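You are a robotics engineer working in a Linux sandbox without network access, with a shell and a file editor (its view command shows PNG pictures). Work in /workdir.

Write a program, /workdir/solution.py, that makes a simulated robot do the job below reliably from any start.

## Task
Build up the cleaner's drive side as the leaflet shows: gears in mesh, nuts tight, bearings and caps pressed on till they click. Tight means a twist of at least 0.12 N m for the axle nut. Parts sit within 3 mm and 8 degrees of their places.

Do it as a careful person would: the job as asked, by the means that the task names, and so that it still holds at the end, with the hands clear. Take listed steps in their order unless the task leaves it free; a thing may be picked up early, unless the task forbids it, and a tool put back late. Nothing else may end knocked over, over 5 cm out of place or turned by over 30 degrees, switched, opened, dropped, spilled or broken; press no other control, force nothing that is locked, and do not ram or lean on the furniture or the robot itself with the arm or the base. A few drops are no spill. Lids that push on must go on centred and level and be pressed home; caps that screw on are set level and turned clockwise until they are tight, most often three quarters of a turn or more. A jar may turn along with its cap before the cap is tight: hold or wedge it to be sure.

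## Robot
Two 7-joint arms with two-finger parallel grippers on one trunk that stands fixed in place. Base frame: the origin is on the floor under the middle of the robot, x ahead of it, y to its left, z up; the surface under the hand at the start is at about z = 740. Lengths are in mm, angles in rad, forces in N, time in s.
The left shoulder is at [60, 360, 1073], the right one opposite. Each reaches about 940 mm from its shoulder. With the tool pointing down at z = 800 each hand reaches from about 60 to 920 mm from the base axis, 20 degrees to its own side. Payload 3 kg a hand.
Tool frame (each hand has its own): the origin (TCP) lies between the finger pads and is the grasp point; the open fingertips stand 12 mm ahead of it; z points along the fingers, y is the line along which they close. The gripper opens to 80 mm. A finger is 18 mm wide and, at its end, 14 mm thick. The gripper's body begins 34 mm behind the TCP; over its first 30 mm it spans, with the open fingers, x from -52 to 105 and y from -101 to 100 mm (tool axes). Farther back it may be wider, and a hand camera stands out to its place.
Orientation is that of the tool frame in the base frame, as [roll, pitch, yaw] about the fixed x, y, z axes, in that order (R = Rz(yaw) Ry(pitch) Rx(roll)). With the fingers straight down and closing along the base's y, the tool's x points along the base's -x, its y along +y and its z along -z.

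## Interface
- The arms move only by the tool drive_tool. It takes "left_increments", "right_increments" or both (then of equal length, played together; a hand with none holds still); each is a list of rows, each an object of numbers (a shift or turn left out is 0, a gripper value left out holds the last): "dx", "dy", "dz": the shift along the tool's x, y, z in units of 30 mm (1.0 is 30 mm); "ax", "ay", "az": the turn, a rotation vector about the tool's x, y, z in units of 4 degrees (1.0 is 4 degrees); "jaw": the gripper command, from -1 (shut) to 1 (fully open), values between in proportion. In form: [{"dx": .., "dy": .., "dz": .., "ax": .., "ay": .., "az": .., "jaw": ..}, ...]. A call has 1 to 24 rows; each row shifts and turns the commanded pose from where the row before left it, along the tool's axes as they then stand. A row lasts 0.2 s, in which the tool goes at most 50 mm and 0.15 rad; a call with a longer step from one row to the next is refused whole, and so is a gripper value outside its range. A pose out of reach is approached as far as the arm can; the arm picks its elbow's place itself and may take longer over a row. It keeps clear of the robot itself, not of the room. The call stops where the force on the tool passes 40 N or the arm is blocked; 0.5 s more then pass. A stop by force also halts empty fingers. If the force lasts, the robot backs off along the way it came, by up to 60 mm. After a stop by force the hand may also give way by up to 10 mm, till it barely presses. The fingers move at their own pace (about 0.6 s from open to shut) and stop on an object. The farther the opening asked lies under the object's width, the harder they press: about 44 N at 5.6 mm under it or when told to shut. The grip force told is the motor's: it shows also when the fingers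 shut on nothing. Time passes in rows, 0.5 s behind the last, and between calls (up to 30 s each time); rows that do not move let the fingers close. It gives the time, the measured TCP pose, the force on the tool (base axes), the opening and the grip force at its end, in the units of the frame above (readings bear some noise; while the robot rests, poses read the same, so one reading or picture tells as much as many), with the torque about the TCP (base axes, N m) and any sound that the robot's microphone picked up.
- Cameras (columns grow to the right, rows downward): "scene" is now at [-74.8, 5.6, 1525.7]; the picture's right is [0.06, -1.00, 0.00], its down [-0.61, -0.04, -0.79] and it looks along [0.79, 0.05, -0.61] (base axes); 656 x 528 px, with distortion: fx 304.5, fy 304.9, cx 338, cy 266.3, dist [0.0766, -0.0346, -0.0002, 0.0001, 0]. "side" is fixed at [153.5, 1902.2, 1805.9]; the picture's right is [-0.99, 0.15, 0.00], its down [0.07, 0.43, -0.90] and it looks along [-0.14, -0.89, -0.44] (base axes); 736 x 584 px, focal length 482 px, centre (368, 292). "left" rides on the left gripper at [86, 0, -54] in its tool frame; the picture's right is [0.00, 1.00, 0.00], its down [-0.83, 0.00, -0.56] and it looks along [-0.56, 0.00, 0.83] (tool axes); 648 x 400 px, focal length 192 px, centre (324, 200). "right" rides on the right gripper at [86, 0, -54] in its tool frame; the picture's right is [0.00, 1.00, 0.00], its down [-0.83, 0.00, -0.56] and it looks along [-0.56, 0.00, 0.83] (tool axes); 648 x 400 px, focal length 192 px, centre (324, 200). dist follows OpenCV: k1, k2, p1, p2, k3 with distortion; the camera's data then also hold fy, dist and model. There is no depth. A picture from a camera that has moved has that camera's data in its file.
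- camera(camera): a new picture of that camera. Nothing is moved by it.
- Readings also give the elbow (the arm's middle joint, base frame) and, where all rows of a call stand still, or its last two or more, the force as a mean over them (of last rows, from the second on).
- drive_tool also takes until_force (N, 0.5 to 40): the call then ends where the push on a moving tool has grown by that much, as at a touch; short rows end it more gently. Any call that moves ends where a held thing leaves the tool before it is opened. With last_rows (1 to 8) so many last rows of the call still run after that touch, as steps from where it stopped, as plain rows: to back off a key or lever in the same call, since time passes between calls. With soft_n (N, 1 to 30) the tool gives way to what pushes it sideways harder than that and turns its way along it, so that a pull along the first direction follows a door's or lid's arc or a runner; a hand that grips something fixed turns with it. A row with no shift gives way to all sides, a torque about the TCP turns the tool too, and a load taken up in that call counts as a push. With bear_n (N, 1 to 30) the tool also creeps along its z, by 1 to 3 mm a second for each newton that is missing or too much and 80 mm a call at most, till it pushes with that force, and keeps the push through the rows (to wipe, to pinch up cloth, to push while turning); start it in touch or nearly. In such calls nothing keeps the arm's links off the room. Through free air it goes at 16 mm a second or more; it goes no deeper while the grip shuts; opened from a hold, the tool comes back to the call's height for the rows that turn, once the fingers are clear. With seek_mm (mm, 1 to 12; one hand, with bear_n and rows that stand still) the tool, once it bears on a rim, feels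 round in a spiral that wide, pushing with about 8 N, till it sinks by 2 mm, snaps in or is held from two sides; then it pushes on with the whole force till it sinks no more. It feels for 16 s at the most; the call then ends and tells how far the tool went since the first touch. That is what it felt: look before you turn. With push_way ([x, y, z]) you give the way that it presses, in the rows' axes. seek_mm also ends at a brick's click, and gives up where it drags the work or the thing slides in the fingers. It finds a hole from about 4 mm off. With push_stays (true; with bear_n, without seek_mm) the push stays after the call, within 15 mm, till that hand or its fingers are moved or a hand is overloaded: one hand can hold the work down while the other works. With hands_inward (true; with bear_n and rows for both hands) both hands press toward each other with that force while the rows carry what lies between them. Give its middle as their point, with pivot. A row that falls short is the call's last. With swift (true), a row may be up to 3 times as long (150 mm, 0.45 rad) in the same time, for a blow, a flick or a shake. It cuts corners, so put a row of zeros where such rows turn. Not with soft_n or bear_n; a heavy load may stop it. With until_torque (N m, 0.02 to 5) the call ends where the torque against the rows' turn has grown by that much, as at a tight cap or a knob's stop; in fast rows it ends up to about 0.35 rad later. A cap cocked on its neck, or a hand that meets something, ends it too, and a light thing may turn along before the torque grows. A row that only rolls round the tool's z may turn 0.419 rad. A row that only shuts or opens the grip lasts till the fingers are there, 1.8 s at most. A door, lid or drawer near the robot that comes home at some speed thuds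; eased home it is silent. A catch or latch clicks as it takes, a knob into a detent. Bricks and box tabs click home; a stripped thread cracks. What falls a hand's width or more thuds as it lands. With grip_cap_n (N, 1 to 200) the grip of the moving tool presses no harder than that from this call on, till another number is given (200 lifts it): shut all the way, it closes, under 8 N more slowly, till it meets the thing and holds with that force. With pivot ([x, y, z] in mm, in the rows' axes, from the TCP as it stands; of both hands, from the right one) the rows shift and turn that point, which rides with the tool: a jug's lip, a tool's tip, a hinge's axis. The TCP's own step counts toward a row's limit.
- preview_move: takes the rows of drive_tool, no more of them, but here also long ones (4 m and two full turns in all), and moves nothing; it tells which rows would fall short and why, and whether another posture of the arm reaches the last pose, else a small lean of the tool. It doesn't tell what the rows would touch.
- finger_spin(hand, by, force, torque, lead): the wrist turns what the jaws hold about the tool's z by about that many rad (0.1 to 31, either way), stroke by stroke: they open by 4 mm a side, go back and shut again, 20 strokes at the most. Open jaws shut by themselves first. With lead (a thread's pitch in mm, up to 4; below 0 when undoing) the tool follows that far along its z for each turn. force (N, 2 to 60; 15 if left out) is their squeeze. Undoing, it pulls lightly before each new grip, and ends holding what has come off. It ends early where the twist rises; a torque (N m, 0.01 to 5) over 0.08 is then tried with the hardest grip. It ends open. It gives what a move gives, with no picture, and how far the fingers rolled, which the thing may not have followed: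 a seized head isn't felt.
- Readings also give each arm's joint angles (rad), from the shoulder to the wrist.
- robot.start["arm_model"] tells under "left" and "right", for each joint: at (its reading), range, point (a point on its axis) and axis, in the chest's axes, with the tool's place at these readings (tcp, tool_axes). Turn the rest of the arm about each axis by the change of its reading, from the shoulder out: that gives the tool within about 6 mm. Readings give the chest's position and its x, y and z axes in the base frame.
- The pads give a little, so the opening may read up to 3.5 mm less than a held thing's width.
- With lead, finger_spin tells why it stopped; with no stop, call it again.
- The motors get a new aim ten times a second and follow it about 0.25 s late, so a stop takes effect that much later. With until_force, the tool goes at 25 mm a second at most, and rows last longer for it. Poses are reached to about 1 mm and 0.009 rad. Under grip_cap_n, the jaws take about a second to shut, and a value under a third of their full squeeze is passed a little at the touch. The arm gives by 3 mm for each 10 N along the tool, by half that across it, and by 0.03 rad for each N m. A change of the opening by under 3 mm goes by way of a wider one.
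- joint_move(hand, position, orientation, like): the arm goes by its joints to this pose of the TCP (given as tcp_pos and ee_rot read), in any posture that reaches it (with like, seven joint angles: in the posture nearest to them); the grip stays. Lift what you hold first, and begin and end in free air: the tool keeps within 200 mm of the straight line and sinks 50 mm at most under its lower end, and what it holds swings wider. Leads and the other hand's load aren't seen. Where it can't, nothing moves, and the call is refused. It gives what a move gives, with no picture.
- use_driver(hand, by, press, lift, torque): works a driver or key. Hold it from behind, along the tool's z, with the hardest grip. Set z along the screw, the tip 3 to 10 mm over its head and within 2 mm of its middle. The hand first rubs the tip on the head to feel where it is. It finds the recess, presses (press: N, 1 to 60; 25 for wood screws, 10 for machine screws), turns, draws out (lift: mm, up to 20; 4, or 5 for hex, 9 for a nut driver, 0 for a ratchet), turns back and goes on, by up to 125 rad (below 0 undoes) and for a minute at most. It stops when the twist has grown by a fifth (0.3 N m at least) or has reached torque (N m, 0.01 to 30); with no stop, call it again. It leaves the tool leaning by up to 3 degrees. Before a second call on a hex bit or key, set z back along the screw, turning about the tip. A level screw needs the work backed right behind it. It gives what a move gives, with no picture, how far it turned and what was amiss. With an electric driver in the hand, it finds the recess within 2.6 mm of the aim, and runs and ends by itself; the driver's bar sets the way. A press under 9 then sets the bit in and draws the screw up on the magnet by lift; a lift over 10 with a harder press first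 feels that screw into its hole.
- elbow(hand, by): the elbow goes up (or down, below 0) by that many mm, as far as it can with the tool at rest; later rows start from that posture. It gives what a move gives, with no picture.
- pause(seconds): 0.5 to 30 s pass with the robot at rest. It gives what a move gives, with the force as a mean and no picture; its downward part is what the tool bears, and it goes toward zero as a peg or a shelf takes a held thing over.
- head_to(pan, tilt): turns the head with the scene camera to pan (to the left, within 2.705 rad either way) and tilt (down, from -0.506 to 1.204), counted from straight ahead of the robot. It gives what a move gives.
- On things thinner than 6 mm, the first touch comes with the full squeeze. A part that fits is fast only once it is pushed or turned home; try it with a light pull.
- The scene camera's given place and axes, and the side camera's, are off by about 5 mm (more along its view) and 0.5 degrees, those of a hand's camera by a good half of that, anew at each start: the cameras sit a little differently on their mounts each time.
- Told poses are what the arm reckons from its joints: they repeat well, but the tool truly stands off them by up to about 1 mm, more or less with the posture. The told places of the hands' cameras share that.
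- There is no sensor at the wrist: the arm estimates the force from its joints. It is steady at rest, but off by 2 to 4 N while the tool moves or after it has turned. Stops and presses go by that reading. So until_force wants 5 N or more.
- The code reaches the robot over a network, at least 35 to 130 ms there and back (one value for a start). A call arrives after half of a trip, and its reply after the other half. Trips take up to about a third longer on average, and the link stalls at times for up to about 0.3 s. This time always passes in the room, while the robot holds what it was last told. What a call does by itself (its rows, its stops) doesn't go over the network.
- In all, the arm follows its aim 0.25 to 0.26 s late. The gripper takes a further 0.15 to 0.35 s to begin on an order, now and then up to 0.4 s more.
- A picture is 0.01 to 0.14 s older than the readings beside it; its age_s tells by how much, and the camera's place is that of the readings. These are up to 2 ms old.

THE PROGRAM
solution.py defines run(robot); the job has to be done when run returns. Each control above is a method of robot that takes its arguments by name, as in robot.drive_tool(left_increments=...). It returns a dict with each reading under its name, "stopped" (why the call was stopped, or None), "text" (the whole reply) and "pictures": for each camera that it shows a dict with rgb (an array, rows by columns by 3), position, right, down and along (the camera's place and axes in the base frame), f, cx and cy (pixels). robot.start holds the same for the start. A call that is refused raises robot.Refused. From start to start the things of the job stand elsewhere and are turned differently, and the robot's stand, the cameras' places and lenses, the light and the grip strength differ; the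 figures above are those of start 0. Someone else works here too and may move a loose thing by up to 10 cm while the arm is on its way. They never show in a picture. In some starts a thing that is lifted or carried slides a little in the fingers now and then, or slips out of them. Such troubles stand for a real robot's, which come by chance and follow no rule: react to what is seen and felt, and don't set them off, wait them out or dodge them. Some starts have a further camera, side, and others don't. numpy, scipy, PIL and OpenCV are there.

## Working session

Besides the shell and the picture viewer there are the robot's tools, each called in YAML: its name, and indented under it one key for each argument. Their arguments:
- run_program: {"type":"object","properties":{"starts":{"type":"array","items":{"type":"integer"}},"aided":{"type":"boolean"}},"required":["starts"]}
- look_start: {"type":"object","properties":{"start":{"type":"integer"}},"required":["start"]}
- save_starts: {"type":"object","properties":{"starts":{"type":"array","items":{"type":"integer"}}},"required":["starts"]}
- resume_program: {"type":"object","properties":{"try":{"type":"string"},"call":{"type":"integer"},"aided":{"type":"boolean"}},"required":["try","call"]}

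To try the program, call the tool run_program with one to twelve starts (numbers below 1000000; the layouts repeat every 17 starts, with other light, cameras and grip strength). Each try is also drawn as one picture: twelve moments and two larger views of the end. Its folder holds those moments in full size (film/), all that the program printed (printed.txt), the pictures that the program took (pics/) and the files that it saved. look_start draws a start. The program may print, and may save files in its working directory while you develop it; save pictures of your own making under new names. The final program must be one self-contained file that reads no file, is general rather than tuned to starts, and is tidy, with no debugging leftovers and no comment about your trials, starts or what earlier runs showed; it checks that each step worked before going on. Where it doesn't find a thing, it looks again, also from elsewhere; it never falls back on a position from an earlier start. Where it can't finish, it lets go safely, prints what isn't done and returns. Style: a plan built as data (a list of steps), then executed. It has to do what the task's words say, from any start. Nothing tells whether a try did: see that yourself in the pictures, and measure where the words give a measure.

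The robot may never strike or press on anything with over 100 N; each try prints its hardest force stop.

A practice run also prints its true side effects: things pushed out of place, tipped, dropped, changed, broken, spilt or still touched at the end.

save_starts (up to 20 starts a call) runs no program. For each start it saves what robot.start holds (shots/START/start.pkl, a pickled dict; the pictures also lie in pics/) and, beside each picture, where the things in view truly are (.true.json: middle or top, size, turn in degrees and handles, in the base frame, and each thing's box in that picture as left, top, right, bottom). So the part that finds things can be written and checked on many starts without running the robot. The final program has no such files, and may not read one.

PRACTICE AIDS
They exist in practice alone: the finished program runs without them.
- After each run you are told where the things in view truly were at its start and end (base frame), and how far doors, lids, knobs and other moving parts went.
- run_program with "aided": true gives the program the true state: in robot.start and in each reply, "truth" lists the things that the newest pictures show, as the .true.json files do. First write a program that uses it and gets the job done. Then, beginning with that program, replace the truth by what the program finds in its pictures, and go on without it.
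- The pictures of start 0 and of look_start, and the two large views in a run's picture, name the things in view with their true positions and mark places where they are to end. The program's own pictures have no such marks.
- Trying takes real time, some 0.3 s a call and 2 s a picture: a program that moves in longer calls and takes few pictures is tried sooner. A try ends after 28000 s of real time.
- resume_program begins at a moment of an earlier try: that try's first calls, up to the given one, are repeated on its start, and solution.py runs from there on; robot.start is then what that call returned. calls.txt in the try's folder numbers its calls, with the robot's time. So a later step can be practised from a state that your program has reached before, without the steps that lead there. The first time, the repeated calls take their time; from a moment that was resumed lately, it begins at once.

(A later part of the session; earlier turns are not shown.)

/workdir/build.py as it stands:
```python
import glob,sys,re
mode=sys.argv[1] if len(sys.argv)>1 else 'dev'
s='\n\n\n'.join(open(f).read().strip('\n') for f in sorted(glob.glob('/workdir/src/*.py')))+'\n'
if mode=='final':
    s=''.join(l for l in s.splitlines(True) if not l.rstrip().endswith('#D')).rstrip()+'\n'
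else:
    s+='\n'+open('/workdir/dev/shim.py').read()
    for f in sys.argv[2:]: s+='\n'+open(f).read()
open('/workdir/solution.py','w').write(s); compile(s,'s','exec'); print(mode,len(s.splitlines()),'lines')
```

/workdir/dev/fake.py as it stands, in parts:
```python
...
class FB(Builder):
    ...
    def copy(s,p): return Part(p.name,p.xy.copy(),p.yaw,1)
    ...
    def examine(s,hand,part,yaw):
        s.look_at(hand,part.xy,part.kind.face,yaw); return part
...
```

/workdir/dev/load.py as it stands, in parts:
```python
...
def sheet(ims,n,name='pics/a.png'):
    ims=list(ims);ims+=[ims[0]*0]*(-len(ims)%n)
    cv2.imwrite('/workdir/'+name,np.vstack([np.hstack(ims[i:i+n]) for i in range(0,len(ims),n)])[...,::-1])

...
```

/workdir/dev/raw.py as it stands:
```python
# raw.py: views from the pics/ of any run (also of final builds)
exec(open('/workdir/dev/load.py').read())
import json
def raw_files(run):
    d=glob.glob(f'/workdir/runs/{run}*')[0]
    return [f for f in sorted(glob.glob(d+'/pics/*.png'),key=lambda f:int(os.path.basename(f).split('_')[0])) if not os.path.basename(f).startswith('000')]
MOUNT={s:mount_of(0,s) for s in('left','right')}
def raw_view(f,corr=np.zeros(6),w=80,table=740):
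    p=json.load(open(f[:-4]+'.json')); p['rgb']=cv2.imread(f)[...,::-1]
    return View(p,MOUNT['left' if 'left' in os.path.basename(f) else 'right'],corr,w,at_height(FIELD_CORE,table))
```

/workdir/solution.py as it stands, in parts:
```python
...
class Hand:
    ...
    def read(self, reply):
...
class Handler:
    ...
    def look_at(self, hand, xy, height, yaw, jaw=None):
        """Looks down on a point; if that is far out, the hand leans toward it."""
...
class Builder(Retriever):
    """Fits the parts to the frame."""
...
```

```bash
cd /workdir && cat dev/fake.py | head -120 | cut -c1-200
```

```text
# offline kinematic stand-in: tests planning, row limits and path clearance on truth or random layouts
exec(open('/workdir/dev/load.py').read())
import json,builtins,random,traceback
LOG=[]
def print(*a): LOG.append(' '.join(map(str,a)))
def extra(r): return ''
def keep(*a): pass
def mark(b,action,args): LOG.append('== '+action.__name__+' '+' '.join(map(str,args)))
class World(Workplace): pass
class Robot:
    class Refused(Exception): pass
    def __init__(s,start,W):
        s.start=start; s.W=W; s.clock=0; s.calls=0; s.hits=[]; s.carry=[]; s.wr=[]
        s.T={h:rigid(start[h+'_tcp_pos'],Rotation.from_euler('xyz',start[h+'_ee_rot']).as_matrix()) for h in('left','right')}
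        s.w={'left':80.,'right':80.}; s.held={'left':None,'right':None}; s.B=None
    def reply(s,stopped=None,text=''):
        r=dict(clock=s.clock,stopped=stopped,text=text)
        for H in s.B.hands:
            h=H.side; T=s.T[h]; y=T[:3,1]
            yaw=H.pose[3]+wrap(math.atan2(-y[0],y[1])-H.pose[3])
            r.update({h+'_tcp_pos':T[:3,3].tolist(),h+'_ee_rot':Rotation.from_matrix(T[:3,:3]).as_euler('xyz').tolist(),h+'_width':s.w[h],
              h+'_joint angles':[0,0,0,0,0,0,H.sign*(yaw-H.heading(T[:3,3]))],h+'_wrist_force':[0,0,0]})
        return r
    def check(s,h,T,H):
        pts=hand_points(s.w[h])
        if s.held[h] and s.held[h][0]!='frame': pts=np.vstack([pts,apply(s.held[h][1],s.held[h][0].kind.hull)])
        P=apply(T,pts); g=np.maximum(*s.W.surroundings(P,s.W.cylinders())).min()
        g=min(g,P[:,2].min()-s.W.table)
        if g<0: s.hits.append((round(g,1),LOG[-1][:90]))
    def drive_tool(s,left_increments=None,right_increments=None,**o):
        h,rows=('left',left_increments) if left_increments else ('right',right_increments)
        H=[x for x in s.B.hands if x.side==h][0]; W=s.W; s.calls+=1
        assert 1<=len(rows)<=24
        for i,r in enumerate(rows):
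            v=np.array([r.get(k,0) for k in('dx','dy','dz','ax','ay','az')])
            if length(v[:3])*30>50 or math.radians(length(v[3:])*4)>0.15: raise AssertionError('row too long %d %s'%(i,v))
        if 'until_force' in o and abs(H.pose[4])>STEEP and W.frame is not None:
            s.wr.append((round(math.degrees(H.pose[4])),round(-H.sign*math.degrees(wrap(H.pose[3]-H.heading(H.pose),math.pi))),round(ROOM-W.too_low(H.wrist_points(H.pose),W.cylinders()))))
        for r in rows:
            v=np.array([r.get(k,0) for k in('dx','dy','dz','ax','ay','az')]); s.clock+=0.2
            if 'jaw' in r:
                w=(r['jaw']+1)*40; assert -1<=r['jaw']<=1
                if s.held[h] and w>s.w[h]:
                    part,rel=s.held[h]; s.held[h]=None
                    if part!='frame':
                        M=s.T[h]@rel; part.xy,part.yaw=M[:2,3],yaw_of(M)
                        st=[x for x in PLAN if x.name==part.name and x not in W.fitted and length(W.on_frame(x.place)-part.xy)<3]
                        if st: W.fitted.append(st[0])
                        else:
                            W.loose.append(part)
                            if abs(M[2,3]-W.table)>2 or not(520+part.kind.radius*.7<part.xy[0]): s.hits.append(('bad put',part.name,M[:3,3]))
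                    s.w[h]=w
                elif not s.held[h]:
                    p=s.T[h][:3,3]; near=[q for q in W.loose if length(q.xy-p[:2])<8 and p[2]-W.table<q.kind.height+12]
                    if w<1 and near:
                        q=near[0]; W.loose.remove(q); s.held[h]=(q,np.linalg.inv(s.T[h])@W.stand(q)); s.w[h]=q.kind.grip_width
                    elif w<1 and p[2]-W.table<45 and outside_frame(W.in_frame(p[:2]))<0 and not W.fitted:
                        s.held[h]=('frame',np.linalg.inv(s.T[h])@W.frame); s.w[h]-=FINGER_ROOM
                    else: s.w[h]=w
            for k in range(2):
                s.T[h]=s.T[h]@nudge(np.append(v[:3]*15,np.radians(v[3:]*2))) if k==0 else T0@nudge(np.append(v[:3]*30,np.radians(v[3:]*4)))
                if k==0: T0=s.T[h]@np.linalg.inv(nudge(np.append(v[:3]*15,np.radians(v[3:]*2))))
                if s.held[h] and s.held[h][0]=='frame': W.frame=s.T[h]@s.held[h][1]; W.frame=standing(W.frame[:2,3],W.table,yaw_of(W.frame))
                elif not o and length(v[:2])>0.05 and len(rows)>3: s.check(h,s.T[h],H)
            if s.held[h] and s.held[h][0]!='frame' and len(rows)>6 and not o: s.carry.append((s.T[h]@s.held[h][1])[2,3]-W.table)
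            if 'until_force' in o and not s.held[h] and s.w[h]<14:
                p=s.T[h][:3,3]; tops=[W.table]+[W.table+x.seat+KINDS[x.name].height for x in W.fitted if length(W.on_frame(x.place)-p[:2])<4]
                if p[2]<max(tops)+TIP_AT_TOUCH: s.T[h][2,3]=max(tops)+TIP_AT_TOUCH; return s.reply('touch')
        s.clock+=0.7
        return s.reply(text='heard: snap' if 'bear_n' in o else '')
    def finger_spin(s,hand,**k):
        s.drive_tool(**{hand+'_increments':[{'jaw':-0.1}]}); return s.reply('torque asked for')
class FB(Builder):
    def __init__(s,R):
        super().__init__(R); s.R=R; R.B=s
        for h in s.hands: h.look=lambda:None
    def copy(s,p): return Part(p.name,p.xy.copy(),p.yaw,1)
    def take_stock(s,views):
        P,W=s.place,s.R.W; P.loose=[s.copy(p) for p in W.loose]; P.back=W.back
        if not s.oriented:
            top=type('T',(),{})(); top.xy=grid(np.arange(470,1050,4),np.arange(-660,660,4)); top.tint=np.zeros((*top.xy.shape[:2],3))+(top.xy[...,:1]<521)*0.1
            P.mark_extent(top)
    def seek_frame(s,views): s.place.frame=s.R.W.frame.copy()
    def fit_frame(s,hand,view): s.place.frame=s.R.W.frame.copy()
    def examine(s,hand,part,yaw):
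        s.look_at(hand,part.xy,part.kind.face,yaw); return part
    def see_spacer(s,hand,step):
        hand.move(with_z(hand.pose, s.place.table + step.entry + TIP + 12), 20, 60); return 0,True
def fit_camera(views,frame): return np.zeros(6),frame,0.8 if abs(wrap(yaw_of(frame)-yaw_of(CUR.frame)))<1 else 0.5
def fit_fingers(v): return 0
class _V:
    tool=told=np.eye(4)
def sag_of(*a): return 0
def world(s):
    W=World(); T={}
    for f in glob.glob(f'/workdir/shots/{s%17}/pics/*.true.json'):
        for t in json.load(open(f))['things']: T[(t['name'],tuple(t['centre']))]=t
    for t in T.values():
        n=NAMES[t['name']];y=math.radians(t['yaw'])
        if n=='frame': W.frame=standing(t['centre'][:2],740,y)
        else: W.loose.append(Part(n,np.array(t['centre'][:2]),y+(math.pi/2 if n=='cover' else 0),1))
    rnd=np.random.default_rng(s); y0=W.frame[1,3]
    if s<17:
        for run in all_runs('019','020','021'):
            if int(run.split('start')[1])%17==s:
                for S in pickle.load(open(f'/workdir/runs/{run}/states.pkl','rb')):
                    if len(S['loose'])>=17 and length(S['frame'][:2,3]-W.frame[:2,3])<8:
                        caps=[Part(*p) for p in S['loose'] if p[0]=='cap'][:4]
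                        if len(caps)==4: W.loose=[p for p in W.loose if p.name!='cap']+caps; W.real=S['back']; break
    if s>=17:
        y0=rnd.uniform(-105,65); W.loose=[]
        W.frame=standing((rnd.uniform(735,860),y0),740,math.radians(rnd.choice([-90,-90,-90,90,180,0],p=[.3,.2,.2,.2,.05,.05])+rnd.uniform(-8,8)))
    for n in ['wheel','cover']+list(KINDS):
        while sum(p.name==n for p in W.loose)<KINDS[n].count:
            r=KINDS[n].radius; xy=np.array([rnd.uniform(530+r,min(955,990-r) if n=='wheel' else 935),y0+rnd.uniform(-440,470)])
            if max(length(xy-(60,g*360)) for g in(1,-1))<5000 and min(length(xy-(60,g*360)) for g in(1,-1))<(895 if n=='wheel' else 875) and outside_frame(W.in_frame(xy))>r+22 and all(length(xy-p.xy)>
                W.loose.append(Part(n,xy,rnd.uniform(-3,3),1))
    ys=np.arange(-660,660,4.); xs=np.where(abs(ys-y0+30)<230,975,1050.)
    for x,y,_,r in W.cylinders(): xs=np.where(abs(ys-y)<r+30,np.maximum(xs,x+r+ROOM),xs)
    W.back=getattr(W,'real',(ys,xs))
```

```bash
cd /workdir && python3 - <<'E'
s=open('dev/fake.py').read()
s=s.replace("""    def examine(s,hand,part,yaw):
        s.look_at(hand,part.xy,part.kind.face,yaw); return part
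""","""    def examine(s,hand,part,yaw):
        n=[0]; old=hand.look
        class VV:
            def without(self,b): return self
        def fp(*a):
            n[0]+=1; return [s.copy(part)] if n[0]==3 else []
        globals().update(find_parts=fp,pin_down=lambda v,p,t:p); hand.look=VV
        try: return Builder.examine(s,hand,part,yaw)
        finally: hand.look=old; assert n[0]==3
""")
open('dev/fake3.py','w').write(s)
E
time timeout 400 python3 dev/fake3.py '(0,2,8,13,15)' 2>&1 | tail -8 | cut -c1-200; python3 build.py final && cp solution.py dev/final_035.py; grep -nE '.{121,}' solution.py; grep -nE '#D|pickle|truth' solution.py
```

```text
0 R The drive side is built up. picks 24 t 929 carry [25. 51. 84.] hits 0 [] [] 18 wrist [(-35, -7, 14)]
2 R The drive side is built up. picks 23 t 919 carry [25. 61. 84.] hits 1 [('bad put', 'small gear', array([ 560.  , -100.  ,  742.09]))] [] 20 wrist [(-44, -3, 14)]
8 R The drive side is built up. picks 26 t 1009 carry [25. 56. 84.] hits 1 [('bad put', 'cover', array([ 600.  , -120.  ,  746.32]))] [] 24 wrist [(-44, -18, 17), (-40, 17, 13), (-44, 10, 12)]
13 R The drive side is built up. picks 21 t 885 carry [25. 63. 84.] hits 1 [('bad put', 'wheel', array([670.  , 370.  , 744.78]))] [] 20 wrist []
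15 R The drive side is built up. picks 23 t 905 carry [25. 49. 82.] hits 1 [('bad put', 'wheel', array([620.  , 130.  , 744.78]))] [] 21 wrist [(-35, -4, 18)]
final 2103 lines
real	1m43.841s
user	1m42.329s
sys	0m0.221s
```

run_program:
  starts: [527,528,529,530,531,532]

```text
start 527: the program ran to its end; ended at 1336 s after 549 calls; force stops 0; side effects: none; picture: runs/035_start527/film.png
truly, at the start (base frame, mm): cleaner side frame middle [783.0, -103.0, 776.0], turned -86.0 degrees; white pinion middle [656.0, 209.0, 746.0], turned 34.0 degrees; large idler gear middle [906.0, -167.0, 746.0], turned 166.0 degrees; small idler gear middle [606.0, 78.0, 746.0], turned 138.0 degrees; axle spacer middle [755.0, 249.0, 744.0], turned 56.0 degrees; drive wheel middle [840.0, 237.0, 761.0], turned 171.0 degrees; bumper roller middle [590.0, 327.0, 749.0], turned -174.0 degrees; axle spacer middle [553.0, -456.0, 744.0], turned 157.0 degrees; drive wheel middle [696.0, -366.0, 761.0], turned 174.0 degrees; bumper roller middle [633.0, -246.0, 749.0], turned -82.0 degrees; gear cover middle [615.0, -130.0, 751.0], turned -100.0 degrees; sealed bearing middle [847.0, 125.0, 744.0], turned 174.0 degrees; axle nut middle [673.0, 49.0, 747.0], turned 160.0 degrees; sealed bearing middle [568.0, -322.0, 744.0], turned -123.0 degrees; axle nut middle [561.0, -223.0, 747.0], turned -12.0 degrees; push cap middle [775.0, -375.0, 746.0], turned 86.0 degrees
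truly, at the end (base frame, mm): cleaner side frame middle [741.0, -108.0, 776.0], turned -86.0 degrees; white pinion middle [741.0, -113.0, 765.0], turned 154.0 degrees; large idler gear middle [739.0, -73.0, 765.0], turned -171.0 degrees; small idler gear middle [744.0, -148.0, 765.0], turned 175.0 degrees; drive wheel middle [736.0, -18.0, 780.0], turned 158.0 degrees; bumper roller middle [731.0, 54.0, 763.0], turned 99.0 degrees; drive wheel middle [747.0, -199.0, 780.0], turned 179.0 degrees; bumper roller middle [752.0, -271.0, 763.0], turned 12.0 degrees; gear cover middle [742.0, -113.0, 787.0], turned -87.0 degrees; sealed bearing middle [736.0, -18.0, 800.0], turned -153.0 degrees; axle nut middle [735.0, -18.0, 812.0], turned -83.0 degrees; sealed bearing middle [747.0, -199.0, 800.0], turned -116.0 degrees; axle nut middle [747.0, -199.0, 812.0], turned 140.0 degrees; push cap middle [752.0, -271.0, 779.0], turned 30.0 degrees; push cap middle [731.0, 54.0, 779.0], turned 7.0 degrees; push cap middle [784.0, -111.0, 791.0], turned 56.0 degrees
The drive side is built up.

start 528: the program ran to its end; ended at 1258 s after 505 calls; force stops 0; side effects: none; picture: runs/035_start528/film.png
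truly, at the start (base frame, mm): cleaner side frame middle [770.0, -35.0, 776.0], turned -90.0 degrees; white pinion middle [544.0, 99.0, 746.0], turned -141.0 degrees; large idler gear middle [895.0, -90.0, 746.0], turned -98.0 degrees; small idler gear middle [659.0, 142.0, 746.0], turned -67.0 degrees; axle spacer middle [669.0, -5.0, 744.0], turned 2.0 degrees; drive wheel middle [943.0, 253.0, 761.0], turned -23.0 degrees; bumper roller middle [888.0, 108.0, 749.0], turned 74.0 degrees; axle spacer middle [626.0, -353.0, 744.0], turned -36.0 degrees; drive wheel middle [782.0, -341.0, 761.0], turned 171.0 degrees; bumper roller middle [775.0, -435.0, 749.0], turned -96.0 degrees; gear cover middle [603.0, -83.0, 751.0], turned -82.0 degrees; sealed bearing middle [736.0, 221.0, 744.0], turned 130.0 degrees; axle nut middle [669.0, 46.0, 747.0], turned -166.0 degrees; sealed bearing middle [663.0, -156.0, 744.0], turned -77.0 degrees; axle nut middle [676.0, -286.0, 747.0], turned -46.0 degrees; push cap middle [598.0, -307.0, 746.0], turned -100.0 degrees
truly, at the end (base frame, mm): cleaner side frame middle [741.0, -114.0, 776.0], turned -91.0 degrees; large idler gear middle [741.0, -78.0, 765.0], turned -79.0 degrees; small idler gear middle [740.0, -154.0, 765.0], turned 81.0 degrees; drive wheel middle [742.0, -23.0, 780.0], turned -19.0 degrees; bumper roller middle [744.0, 49.0, 763.0], turned -67.0 degrees; drive wheel middle [739.0, -204.0, 780.0], turned 175.0 degrees; bumper roller middle [738.0, -276.0, 763.0], turned 23.0 degrees; gear cover middle [740.0, -119.0, 787.0], turned -91.0 degrees; sealed bearing middle [742.0, -23.0, 800.0], turned -161.0 degrees; axle nut middle [742.0, -23.0, 812.0], turned -51.0 degrees; sealed bearing middle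 [739.0, -204.0, 800.0], turned -77.0 degrees; axle nut middle [739.0, -204.0, 812.0], turned 96.0 degrees; push cap middle [699.0, -118.0, 791.0], turned -96.0 degrees; push cap middle [743.0, 49.0, 779.0], turned -163.0 degrees; push cap middle [738.0, -277.0, 779.0], turned 178.0 degrees; push cap middle [783.0, -119.0, 792.0], turned 73.0 degrees
The drive side is built up.

start 529: the program ran to its end; ended at 1299 s after 538 calls; force stops 0; side effects: none; picture: runs/035_start529/film.png
truly, at the start (base frame, mm): cleaner side frame middle [783.0, -32.0, 776.0], turned -92.0 degrees; white pinion middle [700.0, 221.0, 746.0], turned 93.0 degrees; large idler gear middle [615.0, -269.0, 746.0], turned 47.0 degrees; small idler gear middle [894.0, 84.0, 746.0], turned 85.0 degrees; axle spacer middle [713.0, 292.0, 744.0], turned 16.0 degrees; drive wheel middle [927.0, 300.0, 761.0], turned -131.0 degrees; bumper roller middle [618.0, 364.0, 749.0], turned -52.0 degrees; axle spacer middle [798.0, -276.0, 744.0], turned -139.0 degrees; drive wheel middle [634.0, -386.0, 761.0], turned 16.0 degrees; bumper roller middle [620.0, -147.0, 749.0], turned 121.0 degrees; gear cover middle [593.0, 11.0, 751.0], turned -33.0 degrees; sealed bearing middle [666.0, 110.0, 744.0], turned -79.0 degrees; axle nut middle [669.0, 167.0, 747.0], turned -149.0 degrees; sealed bearing middle [726.0, -282.0, 744.0], turned -118.0 degrees; axle nut middle [809.0, -451.0, 747.0], turned -31.0 degrees; push cap middle [682.0, -198.0, 746.0], turned -29.0 degrees
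truly, at the end (base frame, mm): cleaner side frame middle [732.0, -74.0, 776.0], turned -89.0 degrees; large idler gear middle [732.0, -39.0, 765.0], turned 61.0 degrees; small idler gear middle [732.0, -114.0, 765.0], turned -170.0 degrees; drive wheel middle [731.0, 17.0, 780.0], turned -130.0 degrees; bumper roller middle [730.0, 89.0, 763.0], turned -141.0 degrees; drive wheel middle [733.0, -165.0, 780.0], turned 18.0 degrees; bumper roller middle [733.0, -237.0, 763.0], turned -149.0 degrees; gear cover middle [732.0, -79.0, 787.0], turned -89.0 degrees; sealed bearing middle [731.0, 17.0, 800.0], turned -141.0 degrees; axle nut middle [731.0, 17.0, 812.0], turned 36.0 degrees; sealed bearing middle [733.0, -165.0, 800.0], turned -118.0 degrees; axle nut middle [733.0, -165.0, 812.0], turned 116.0 degrees; push cap middle [774.0, -79.0, 791.0], turned 143.0 degrees; push cap middle [690.0, -79.0, 792.0], turned -114.0 degrees; push cap middle [733.0, -237.0, 779.0], turned 87.0 degrees; push cap middle [730.0, 89.0, 779.0], turned -121.0 degrees
truly, parts that move: white spares box right lid wing turns from 90 (shut) to 0 (open) degrees: 0 at the start, 0 to 0 on the way, 0 at the end; white spares box lid flap turns from 90 (shut) to 0 (open) degrees: 0 at the start, 0 to 0 on the way, 0 at the end
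The drive side is built up.

start 530: the program ran to its end; ended at 1280 s after 524 calls; force stops 0; side effects: none; picture: runs/035_start530/film.png
truly, at the start (base frame, mm): cleaner side frame middle [760.0, -103.0, 776.0], turned -92.0 degrees; white pinion middle [603.0, -27.0, 746.0], turned -80.0 degrees; large idler gear middle [614.0, -219.0, 746.0], turned -21.0 degrees; small idler gear middle [597.0, 61.0, 746.0], turned -34.0 degrees; axle spacer middle [824.0, 366.0, 744.0], turned -46.0 degrees; drive wheel middle [695.0, 186.0, 761.0], turned 167.0 degrees; bumper roller middle [656.0, 284.0, 749.0], turned -151.0 degrees; axle spacer middle [893.0, -191.0, 744.0], turned -121.0 degrees; drive wheel middle [824.0, -381.0, 761.0], turned -119.0 degrees; bumper roller middle [567.0, -515.0, 749.0], turned 37.0 degrees; gear cover middle [625.0, -131.0, 751.0], turned -88.0 degrees; sealed bearing middle [884.0, -122.0, 744.0], turned 168.0 degrees; axle nut middle [883.0, 254.0, 747.0], turned -167.0 degrees; sealed bearing middle [722.0, -471.0, 744.0], turned 85.0 degrees; axle nut middle [680.0, -385.0, 747.0], turned 132.0 degrees; push cap middle [648.0, -339.0, 746.0], turned -29.0 degrees
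truly, at the end (base frame, mm): cleaner side frame middle [745.0, -126.0, 776.0], turned -92.0 degrees; white pinion middle [744.0, -131.0, 765.0], turned -92.0 degrees; large idler gear middle [746.0, -91.0, 765.0], turned -10.0 degrees; small idler gear middle [743.0, -166.0, 765.0], turned 99.0 degrees; drive wheel middle [748.0, -35.0, 780.0], turned 116.0 degrees; bumper roller middle [751.0, 37.0, 763.0], turned 117.0 degrees; drive wheel middle [741.0, -217.0, 780.0], turned -123.0 degrees; bumper roller middle [738.0, -288.0, 763.0], turned 35.0 degrees; gear cover middle [744.0, -131.0, 787.0], turned -93.0 degrees; sealed bearing middle [748.0, -35.0, 800.0], turned 166.0 degrees; axle nut middle [748.0, -35.0, 812.0], turned -21.0 degrees; sealed bearing middle [741.0, -217.0, 800.0], turned 84.0 degrees; axle nut middle [741.0, -217.0, 812.0], turned -89.0 degrees; push cap middle [786.0, -133.0, 791.0], turned 139.0 degrees; push cap middle [703.0, -129.0, 792.0], turned -82.0 degrees; push cap middle [738.0, -289.0, 779.0], turned -136.0 degrees
truly, parts that move: white spares box right lid wing turns from 90 (shut) to 0 (open) degrees: 0 at the start, 0 to 0 on the way, 0 at the end; white spares box lid flap turns from 90 (shut) to 0 (open) degrees: 0 at the start, 0 to 0 on the way, 0 at the end
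The drive side is built up.

start 531: the program ran to its end; ended at 1262 s after 512 calls; force stops 2, the hardest at 40 N; side effects: none; picture: runs/035_start531/film.png
truly, at the start (base frame, mm): cleaner side frame middle [841.0, -68.0, 776.0], turned -93.0 degrees; white pinion middle [649.0, -138.0, 746.0], turned 40.0 degrees; large idler gear middle [606.0, -270.0, 746.0], turned -42.0 degrees; small idler gear middle [642.0, 95.0, 746.0], turned 123.0 degrees; axle spacer middle [725.0, 387.0, 744.0], turned 122.0 degrees; drive wheel middle [788.0, 213.0, 761.0], turned 72.0 degrees; bumper roller middle [600.0, 164.0, 749.0], turned -83.0 degrees; axle spacer middle [540.0, -122.0, 744.0], turned 51.0 degrees; drive wheel middle [780.0, -325.0, 761.0], turned -95.0 degrees; bumper roller middle [686.0, -339.0, 749.0], turned -10.0 degrees; gear cover middle [623.0, -20.0, 751.0], turned -98.0 degrees; sealed bearing middle [820.0, 328.0, 744.0], turned -3.0 degrees; axle nut middle [652.0, 356.0, 747.0], turned -122.0 degrees; sealed bearing middle [664.0, -421.0, 744.0], turned -160.0 degrees; axle nut middle [887.0, -447.0, 747.0], turned -29.0 degrees; push cap middle [748.0, -431.0, 746.0], turned -91.0 degrees
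truly, at the end (base frame, mm): cleaner side frame middle [725.0, -91.0, 776.0], turned -86.0 degrees; white pinion middle [726.0, -95.0, 765.0], turned 94.0 degrees; large idler gear middle [723.0, -55.0, 765.0], turned -39.0 degrees; small idler gear middle [729.0, -131.0, 765.0], turned -117.0 degrees; drive wheel middle [719.0, 0.0, 780.0], turned 76.0 degrees; bumper roller middle [714.0, 72.0, 763.0], turned -169.0 degrees; drive wheel middle [732.0, -181.0, 780.0], turned -104.0 degrees; bumper roller middle [737.0, -253.0, 763.0], turned 85.0 degrees; gear cover middle [726.0, -95.0, 787.0], turned -86.0 degrees; sealed bearing middle [719.0, 0.0, 800.0], turned -9.0 degrees; axle nut middle [719.0, 0.0, 812.0], turned 57.0 degrees; sealed bearing middle [732.0, -181.0, 800.0], turned -166.0 degrees; axle nut middle [732.0, -181.0, 812.0], turned 91.0 degrees; push cap middle [737.0, -253.0, 779.0], turned -156.0 degrees; push cap middle [684.0, -98.0, 792.0], turned -88.0 degrees; push cap middle [768.0, -93.0, 791.0], turned 139.0 degrees
truly, parts that move: white spares box right lid wing turns from 90 (shut) to 0 (open) degrees: 0 at the start, 0 to 0 on the way, 0 at the end; white spares box lid flap turns from 90 (shut) to 0 (open) degrees: 0 at the start, 0 to 0 on the way, 0 at the end
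the wheel slipped from the fingers: trying again
The drive side is built up.

start 532: the program ran to its end; ended at 1495 s after 638 calls; force stops 0; side effects: none; picture: runs/035_start532/film.png
truly, at the start (base frame, mm): cleaner side frame middle [856.0, 12.0, 776.0], turned 86.0 degrees; white pinion middle [703.0, -266.0, 746.0], turned -111.0 degrees; large idler gear middle [723.0, -172.0, 746.0], turned 113.0 degrees; small idler gear middle [578.0, 139.0, 746.0], turned -177.0 degrees; axle spacer middle [606.0, 233.0, 744.0], turned -172.0 degrees; drive wheel middle [800.0, 413.0, 761.0], turned 76.0 degrees; bumper roller middle [593.0, 362.0, 749.0], turned 159.0 degrees; axle spacer middle [729.0, -403.0, 744.0], turned 156.0 degrees; drive wheel middle [844.0, -418.0, 761.0], turned -128.0 degrees; bumper roller middle [797.0, -287.0, 749.0], turned 61.0 degrees; gear cover middle [625.0, -21.0, 751.0], turned -69.0 degrees; sealed bearing middle [727.0, -40.0, 744.0], turned 73.0 degrees; axle nut middle [642.0, 162.0, 747.0], turned 171.0 degrees; sealed bearing middle [640.0, -538.0, 744.0], turned 166.0 degrees; axle nut middle [682.0, -350.0, 747.0], turned -63.0 degrees; push cap middle [749.0, -515.0, 746.0], turned 131.0 degrees
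truly, at the end (base frame, mm): cleaner side frame middle [751.0, 147.0, 776.0], turned 87.0 degrees; large idler gear middle [749.0, 112.0, 765.0], turned 165.0 degrees; small idler gear middle [754.0, 188.0, 765.0], turned 49.0 degrees; drive wheel middle [756.0, 238.0, 780.0], turned 76.0 degrees; bumper roller middle [760.0, 310.0, 763.0], turned -174.0 degrees; drive wheel middle [746.0, 56.0, 780.0], turned -88.0 degrees; bumper roller middle [742.0, -16.0, 763.0], turned -172.0 degrees; gear cover middle [751.0, 152.0, 787.0], turned -93.0 degrees; sealed bearing middle [756.0, 238.0, 800.0], turned 65.0 degrees; axle nut middle [756.0, 238.0, 812.0], turned -44.0 degrees; sealed bearing middle [746.0, 56.0, 800.0], turned -178.0 degrees; axle nut middle [746.0, 57.0, 812.0], turned 100.0 degrees; push cap middle [742.0, -15.0, 780.0], turned 56.0 degrees; push cap middle [710.0, 154.0, 792.0], turned 147.0 degrees; push cap middle [794.0, 150.0, 792.0], turned 99.0 degrees; push cap middle [760.0, 310.0, 779.0], turned -62.0 degrees
the pinion slipped from the fingers: trying again
The drive side is built up.
```

run_program:
  starts: [533,534,535,536,537,538]

```text
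start 533: the program ran to its end; ended at 1347 s after 548 calls; force stops 0; side effects: none; picture: runs/036_start533/film.png
truly, at the start (base frame, mm): cleaner side frame middle [770.0, 15.0, 776.0], turned -90.0 degrees; white pinion middle [793.0, 257.0, 746.0], turned -134.0 degrees; large idler gear middle [623.0, -96.0, 746.0], turned 41.0 degrees; small idler gear middle [705.0, 298.0, 746.0], turned -144.0 degrees; axle spacer middle [835.0, 311.0, 744.0], turned -7.0 degrees; drive wheel middle [656.0, 474.0, 761.0], turned 92.0 degrees; bumper roller middle [613.0, 208.0, 749.0], turned -101.0 degrees; axle spacer middle [811.0, -241.0, 744.0], turned -76.0 degrees; drive wheel middle [927.0, -347.0, 761.0], turned -61.0 degrees; bumper roller middle [653.0, -197.0, 749.0], turned -143.0 degrees; gear cover middle [598.0, 22.0, 751.0], turned -8.0 degrees; sealed bearing middle [860.0, 165.0, 744.0], turned 82.0 degrees; axle nut middle [866.0, 256.0, 747.0], turned 74.0 degrees; sealed bearing middle [758.0, -232.0, 744.0], turned 84.0 degrees; axle nut middle [806.0, -360.0, 747.0], turned 80.0 degrees; push cap middle [593.0, -179.0, 746.0], turned 81.0 degrees
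truly, at the end (base frame, mm): cleaner side frame middle [723.0, 71.0, 776.0], turned -94.0 degrees; large idler gear middle [726.0, 107.0, 765.0], turned 59.0 degrees; small idler gear middle [721.0, 31.0, 765.0], turned -172.0 degrees; drive wheel middle [730.0, 162.0, 780.0], turned 86.0 degrees; bumper roller middle [735.0, 234.0, 763.0], turned 163.0 degrees; drive wheel middle [717.0, -19.0, 780.0], turned -112.0 degrees; bumper roller middle [711.0, -92.0, 763.0], turned -57.0 degrees; gear cover middle [723.0, 66.0, 787.0], turned -94.0 degrees; sealed bearing middle [730.0, 162.0, 800.0], turned 72.0 degrees; axle nut middle [730.0, 162.0, 812.0], turned -108.0 degrees; sealed bearing middle [717.0, -19.0, 800.0], turned 40.0 degrees; axle nut middle [717.0, -20.0, 812.0], turned -139.0 degrees; push cap middle [765.0, 63.0, 792.0], turned 26.0 degrees; push cap middle [735.0, 234.0, 779.0], turned 110.0 degrees; push cap middle [712.0, -91.0, 780.0], turned -81.0 degrees; push cap middle [681.0, 69.0, 791.0], turned 151.0 degrees
the cap did not come between the fingers: trying again
The drive side is built up.

start 534: the program ran to its end; ended at 1268 s after 493 calls; force stops 0; side effects: none; picture: runs/036_start534/film.png
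truly, at the start (base frame, mm): cleaner side frame middle [802.0, -29.0, 776.0], turned -92.0 degrees; white pinion middle [611.0, -172.0, 746.0], turned 107.0 degrees; large idler gear middle [615.0, -434.0, 746.0], turned 17.0 degrees; small idler gear middle [681.0, -94.0, 746.0], turned 128.0 degrees; axle spacer middle [568.0, 151.0, 744.0], turned -128.0 degrees; drive wheel middle [816.0, 272.0, 761.0], turned 71.0 degrees; bumper roller middle [625.0, 119.0, 749.0], turned -97.0 degrees; axle spacer middle [809.0, -241.0, 744.0], turned 138.0 degrees; drive wheel middle [713.0, -342.0, 761.0], turned 88.0 degrees; bumper roller middle [811.0, -436.0, 749.0], turned 130.0 degrees; gear cover middle [589.0, -9.0, 751.0], turned 157.0 degrees; sealed bearing middle [703.0, 80.0, 744.0], turned 170.0 degrees; axle nut middle [673.0, 358.0, 747.0], turned -90.0 degrees; sealed bearing middle [696.0, -228.0, 744.0], turned -31.0 degrees; axle nut middle [814.0, -314.0, 747.0], turned 131.0 degrees; push cap middle [623.0, -244.0, 746.0], turned -101.0 degrees
truly, at the end (base frame, mm): cleaner side frame middle [718.0, 54.0, 776.0], turned -92.0 degrees; large idler gear middle [719.0, 89.0, 765.0], turned -101.0 degrees; small idler gear middle [717.0, 13.0, 765.0], turned 76.0 degrees; drive wheel middle [721.0, 144.0, 780.0], turned 71.0 degrees; bumper roller middle [724.0, 216.0, 763.0], turned 171.0 degrees; drive wheel middle [715.0, -37.0, 780.0], turned 90.0 degrees; bumper roller middle [712.0, -109.0, 763.0], turned 160.0 degrees; gear cover middle [719.0, 48.0, 787.0], turned 88.0 degrees; sealed bearing middle [721.0, 144.0, 800.0], turned 164.0 degrees; axle nut middle [722.0, 144.0, 812.0], turned 52.0 degrees; sealed bearing middle [715.0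, -37.0, 800.0], turned -32.0 degrees; axle nut middle [715.0, -37.0, 812.0], turned -88.0 degrees; push cap middle [676.0, 50.0, 792.0], turned -115.0 degrees; push cap middle [724.0, 217.0, 779.0], turned 9.0 degrees; push cap middle [712.0, -109.0, 779.0], turned -155.0 degrees; push cap middle [760.0, 47.0, 791.0], turned 156.0 degrees
truly, parts that move: white spares box right lid wing turns from 90 (shut) to 0 (open) degrees: 0 at the start, 0 to 0 on the way, 0 at the end
The drive side is built up.

start 535: the program ran to its end; ended at 1546 s after 635 calls; force stops 0; side effects: none; picture: runs/036_start535/film.png
truly, at the start (base frame, mm): cleaner side frame middle [774.0, 55.0, 776.0], turned -89.0 degrees; white pinion middle [659.0, 80.0, 746.0], turned 131.0 degrees; large idler gear middle [654.0, 163.0, 746.0], turned 173.0 degrees; small idler gear middle [767.0, 296.0, 746.0], turned -105.0 degrees; axle spacer middle [597.0, 26.0, 744.0], turned -44.0 degrees; drive wheel middle [912.0, 428.0, 761.0], turned -148.0 degrees; bumper roller middle [644.0, 302.0, 749.0], turned 167.0 degrees; axle spacer middle [693.0, -278.0, 744.0], turned 158.0 degrees; drive wheel middle [810.0, -230.0, 761.0], turned -90.0 degrees; bumper roller middle [854.0, -324.0, 749.0], turned 11.0 degrees; gear cover middle [895.0, -84.0, 751.0], turned -180.0 degrees; sealed bearing middle [643.0, 234.0, 744.0], turned 37.0 degrees; axle nut middle [628.0, 376.0, 747.0], turned 117.0 degrees; sealed bearing middle [698.0, -340.0, 744.0], turned -119.0 degrees; axle nut middle [634.0, -219.0, 747.0], turned 119.0 degrees; push cap middle [688.0, -227.0, 746.0], turned -174.0 degrees
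truly, at the end (base frame, mm): cleaner side frame middle [721.0, 79.0, 776.0], turned -89.0 degrees; large idler gear middle [721.0, 114.0, 765.0], turned 168.0 degrees; small idler gear middle [722.0, 38.0, 765.0], turned -54.0 degrees; drive wheel middle [720.0, 169.0, 780.0], turned -144.0 degrees; bumper roller middle [719.0, 241.0, 763.0], turned 77.0 degrees; drive wheel middle [723.0, -12.0, 780.0], turned -138.0 degrees; bumper roller middle [723.0, -85.0, 763.0], turned 142.0 degrees; gear cover middle [722.0, 74.0, 787.0], turned -89.0 degrees; sealed bearing middle [720.0, 169.0, 800.0], turned 37.0 degrees; axle nut middle [720.0, 169.0, 812.0], turned -99.0 degrees; sealed bearing middle [723.0, -12.0, 800.0], turned -114.0 degrees; axle nut middle [723.0, -12.0, 812.0], turned -103.0 degrees; push cap middle [724.0, -84.0, 779.0], turned 117.0 degrees; push cap middle [763.0, 74.0, 791.0], turned -82.0 degrees; push cap middle [679.0, 73.0, 791.0], turned 164.0 degrees; push cap middle [719.0, 242.0, 779.0], turned 1.0 degrees
the spacer did not come between the fingers: trying again
the bearing slipped from the fingers: trying again
the nut slipped from the fingers: trying again
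The drive side is built up.

start 536: the program ran to its end; ended at 1237 s after 502 calls; force stops 0; side effects: none; picture: runs/036_start536/film.png
truly, at the start (base frame, mm): cleaner side frame middle [799.0, 14.0, 776.0], turned -94.0 degrees; white pinion middle [663.0, 258.0, 746.0], turned 65.0 degrees; large idler gear middle [622.0, -225.0, 746.0], turned 5.0 degrees; small idler gear middle [582.0, 451.0, 746.0], turned -7.0 degrees; axle spacer middle [631.0, 143.0, 744.0], turned 2.0 degrees; drive wheel middle [807.0, 341.0, 761.0], turned -169.0 degrees; bumper roller middle [633.0, 315.0, 749.0], turned -96.0 degrees; axle spacer middle [720.0, -419.0, 744.0], turned -159.0 degrees; drive wheel middle [877.0, -278.0, 761.0], turned -59.0 degrees; bumper roller middle [630.0, -83.0, 749.0], turned -32.0 degrees; gear cover middle [650.0, 26.0, 751.0], turned 138.0 degrees; sealed bearing middle [698.0, 197.0, 744.0], turned -173.0 degrees; axle nut middle [648.0, 494.0, 747.0], turned 28.0 degrees; sealed bearing middle [653.0, -405.0, 744.0], turned 46.0 degrees; axle nut middle [780.0, -240.0, 747.0], turned 132.0 degrees; push cap middle [586.0, -337.0, 746.0], turned 148.0 degrees
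truly, at the end (base frame, mm): cleaner side frame middle [715.0, -48.0, 776.0], turned -95.0 degrees; large idler gear middle [718.0, -13.0, 765.0], turned 43.0 degrees; small idler gear middle [712.0, -89.0, 765.0], turned 122.0 degrees; drive wheel middle [723.0, 42.0, 780.0], turned -175.0 degrees; bumper roller middle [729.0, 114.0, 763.0], turned 168.0 degrees; drive wheel middle [707.0, -139.0, 780.0], turned -55.0 degrees; bumper roller middle [701.0, -211.0, 763.0], turned 63.0 degrees; gear cover middle [715.0, -53.0, 787.0], turned 85.0 degrees; sealed bearing middle [723.0, 42.0, 800.0], turned -129.0 degrees; axle nut middle [723.0, 42.0, 812.0], turned -161.0 degrees; sealed bearing middle [707.0, -139.0, 800.0], turned 41.0 degrees; axle nut middle [707.0, -139.0, 812.0], turned -89.0 degrees; push cap middle [701.0, -211.0, 780.0], turned -153.0 degrees; push cap middle [729.0, 114.0, 780.0], turned -155.0 degrees; push cap middle [757.0, -57.0, 792.0], turned 119.0 degrees; push cap middle [673.0, -50.0, 791.0], turned -147.0 degrees
The drive side is built up.

start 537: the program ran to its end; ended at 1414 s after 599 calls; force stops 0; side effects: none; picture: runs/036_start537/film.png
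truly, at the start (base frame, mm): cleaner side frame middle [773.0, 57.0, 776.0], turned -91.0 degrees; white pinion middle [618.0, 305.0, 746.0], turned 51.0 degrees; large idler gear middle [646.0, -74.0, 746.0], turned -108.0 degrees; small idler gear middle [594.0, 440.0, 746.0], turned 180.0 degrees; axle spacer middle [811.0, 275.0, 744.0], turned 162.0 degrees; drive wheel middle [801.0, 352.0, 761.0], turned -96.0 degrees; bumper roller middle [706.0, 378.0, 749.0], turned 85.0 degrees; axle spacer middle [671.0, 152.0, 744.0], turned -104.0 degrees; drive wheel middle [716.0, -221.0, 761.0], turned 35.0 degrees; bumper roller middle [583.0, -204.0, 749.0], turned 75.0 degrees; gear cover middle [605.0, 25.0, 751.0], turned -99.0 degrees; sealed bearing middle [895.0, 161.0, 744.0], turned -166.0 degrees; axle nut middle [892.0, 339.0, 747.0], turned 36.0 degrees; sealed bearing middle [563.0, -291.0, 744.0], turned -100.0 degrees; axle nut middle [623.0, -324.0, 747.0], turned 126.0 degrees; push cap middle [812.0, -283.0, 746.0], turned 54.0 degrees
truly, at the end (base frame, mm): cleaner side frame middle [715.0, 64.0, 776.0], turned -79.0 degrees; large idler gear middle [709.0, 98.0, 765.0], turned -176.0 degrees; small idler gear middle [723.0, 24.0, 765.0], turned -89.0 degrees; drive wheel middle [698.0, 153.0, 780.0], turned -97.0 degrees; bumper roller middle [685.0, 224.0, 763.0], turned 6.0 degrees; drive wheel middle [733.0, -25.0, 780.0], turned -6.0 degrees; bumper roller middle [746.0, -96.0, 763.0], turned 176.0 degrees; gear cover middle [717.0, 59.0, 787.0], turned -79.0 degrees; sealed bearing middle [698.0, 153.0, 800.0], turned -116.0 degrees; axle nut middle [698.0, 153.0, 812.0], turned -179.0 degrees; sealed bearing middle [733.0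, -25.0, 800.0], turned -141.0 degrees; axle nut middle [733.0, -26.0, 812.0], turned -131.0 degrees; push cap middle [746.0, -96.0, 780.0], turned 54.0 degrees; push cap middle [685.0, 223.0, 780.0], turned -136.0 degrees; push cap middle [676.0, 51.0, 792.0], turned 2.0 degrees; push cap middle [758.0, 66.0, 792.0], turned -176.0 degrees
the small gear slipped from the fingers: trying again
the left hand was held up on its way: trying again
the cap slipped from the fingers: trying again
The drive side is built up.

start 538: the program ran to its end; ended at 1234 s after 496 calls; force stops 0; side effects: none; picture: runs/036_start538/film.png
truly, at the start (base frame, mm): cleaner side frame middle [735.0, -28.0, 776.0], turned 174.0 degrees; white pinion middle [931.0, 216.0, 746.0], turned 54.0 degrees; large idler gear middle [661.0, -190.0, 746.0], turned -73.0 degrees; small idler gear middle [811.0, 259.0, 746.0], turned 122.0 degrees; axle spacer middle [816.0, 327.0, 744.0], turned 44.0 degrees; drive wheel middle [646.0, 513.0, 761.0], turned -4.0 degrees; bumper roller middle [639.0, 299.0, 749.0], turned 32.0 degrees; axle spacer middle [814.0, -161.0, 744.0], turned 98.0 degrees; drive wheel middle [818.0, -238.0, 761.0], turned 180.0 degrees; bumper roller middle [644.0, -273.0, 749.0], turned -51.0 degrees; gear cover middle [676.0, 155.0, 751.0], turned 107.0 degrees; sealed bearing middle [734.0, 264.0, 744.0], turned -145.0 degrees; axle nut middle [811.0, 119.0, 747.0], turned 107.0 degrees; sealed bearing middle [726.0, -221.0, 744.0], turned -108.0 degrees; axle nut middle [558.0, -325.0, 747.0], turned -7.0 degrees; push cap middle [709.0, -334.0, 746.0], turned 51.0 degrees
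truly, at the end (base frame, mm): cleaner side frame middle [672.0, -26.0, 776.0], turned 136.0 degrees; white pinion middle [669.0, -22.0, 765.0], turned -104.0 degrees; large idler gear middle [698.0, -50.0, 765.0], turned 73.0 degrees; small idler gear middle [643.0, 2.0, 765.0], turned 172.0 degrees; axle spacer middle [607.0, 37.0, 755.0], turned 51.0 degrees; drive wheel middle [607.0, 37.0, 780.0], turned -2.0 degrees; bumper roller middle [554.0, 87.0, 763.0], turned -12.0 degrees; axle spacer middle [737.0, -89.0, 755.0], turned 61.0 degrees; drive wheel middle [737.0, -89.0, 780.0], turned -178.0 degrees; bumper roller middle [789.0, -139.0, 763.0], turned 85.0 degrees; gear cover middle [668.0, -22.0, 787.0], turned 136.0 degrees; sealed bearing middle [607.0, 37.0, 800.0], turned -139.0 degrees; axle nut middle [607.0, 37.0, 812.0], turned -110.0 degrees; sealed bearing middle [737.0, -89.0, 800.0], turned -92.0 degrees; axle nut middle [737.0, -89.0, 812.0], turned 122.0 degrees; push cap middle [639.0, -53.0, 791.0], turned 148.0 degrees
The drive side is built up.
```

```bash
cd /workdir; cmp solution.py dev/final_035.py && cmp solution.py runs/036_start538/solution.py && echo same; ls runs/036_start538/film; head -c 600 runs/035_start531/calls.txt; echo; grep -inE "limit|blocked|thud|leant|left the" runs/035_start531/calls.txt runs/036_start537/calls.txt | cut -c1-260 | head -20
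```

```text
same
00_0s.png
01_40s.png
02_70s.png
03_114s.png
04_163s.png
05_248s.png
06_312s.png
07_440s.png
08_612s.png
09_988s.png
10_1096s.png
11_1234s.png
1 2.0 s drive_tool
2 5.4 s drive_tool
3 10.8 s drive_tool
4 12.4 s drive_tool
5 12.5 s camera
6 15.5 s drive_tool
7 15.6 s camera
8 18.9 s drive_tool
9 18.9 s camera
10 21.8 s drive_tool
11 21.9 s camera
12 27.4 s drive_tool
13 29.8 s drive_tool
14 35.2 s drive_tool
15 36.8 s drive_tool
16 36.8 s camera
17 39.9 s drive_tool
18 40.0 s camera
19 43.2 s drive_tool
20 43.3 s camera
21 46.2 s drive_tool
22 46.2 s camera
23 60.3 s drive_tool
24 65.8 s drive_tool
25 68.2 s drive_tool
26 72.0 s drive_tool
27 77.4 s drive_tool
28 78.7 s drive_tool
29 80.1 s drive_tool
30 81.3 s drive_tool
31 82.7 s dri
```

```bash
cd /workdir && cat > /tmp/k1.py <<'E'
exec(open('/workdir/dev/raw.py').read())
ims=[]
for run in ('035_start527','035_start530','035_start531','036_start538'):
    F=raw_files(run)
    a=cv2.imread(F[-2])[...,::-1]
    film=cv2.imread(glob.glob(f'/workdir/runs/{run}/film.png')[0])[...,::-1]
    b=cv2.resize(np.ascontiguousarray(film[600:,640:]),(648,400))
    ims+=[a,b]
sheet(ims,2)
E
python3 /tmp/k1.py
```

```text
(no output)
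```

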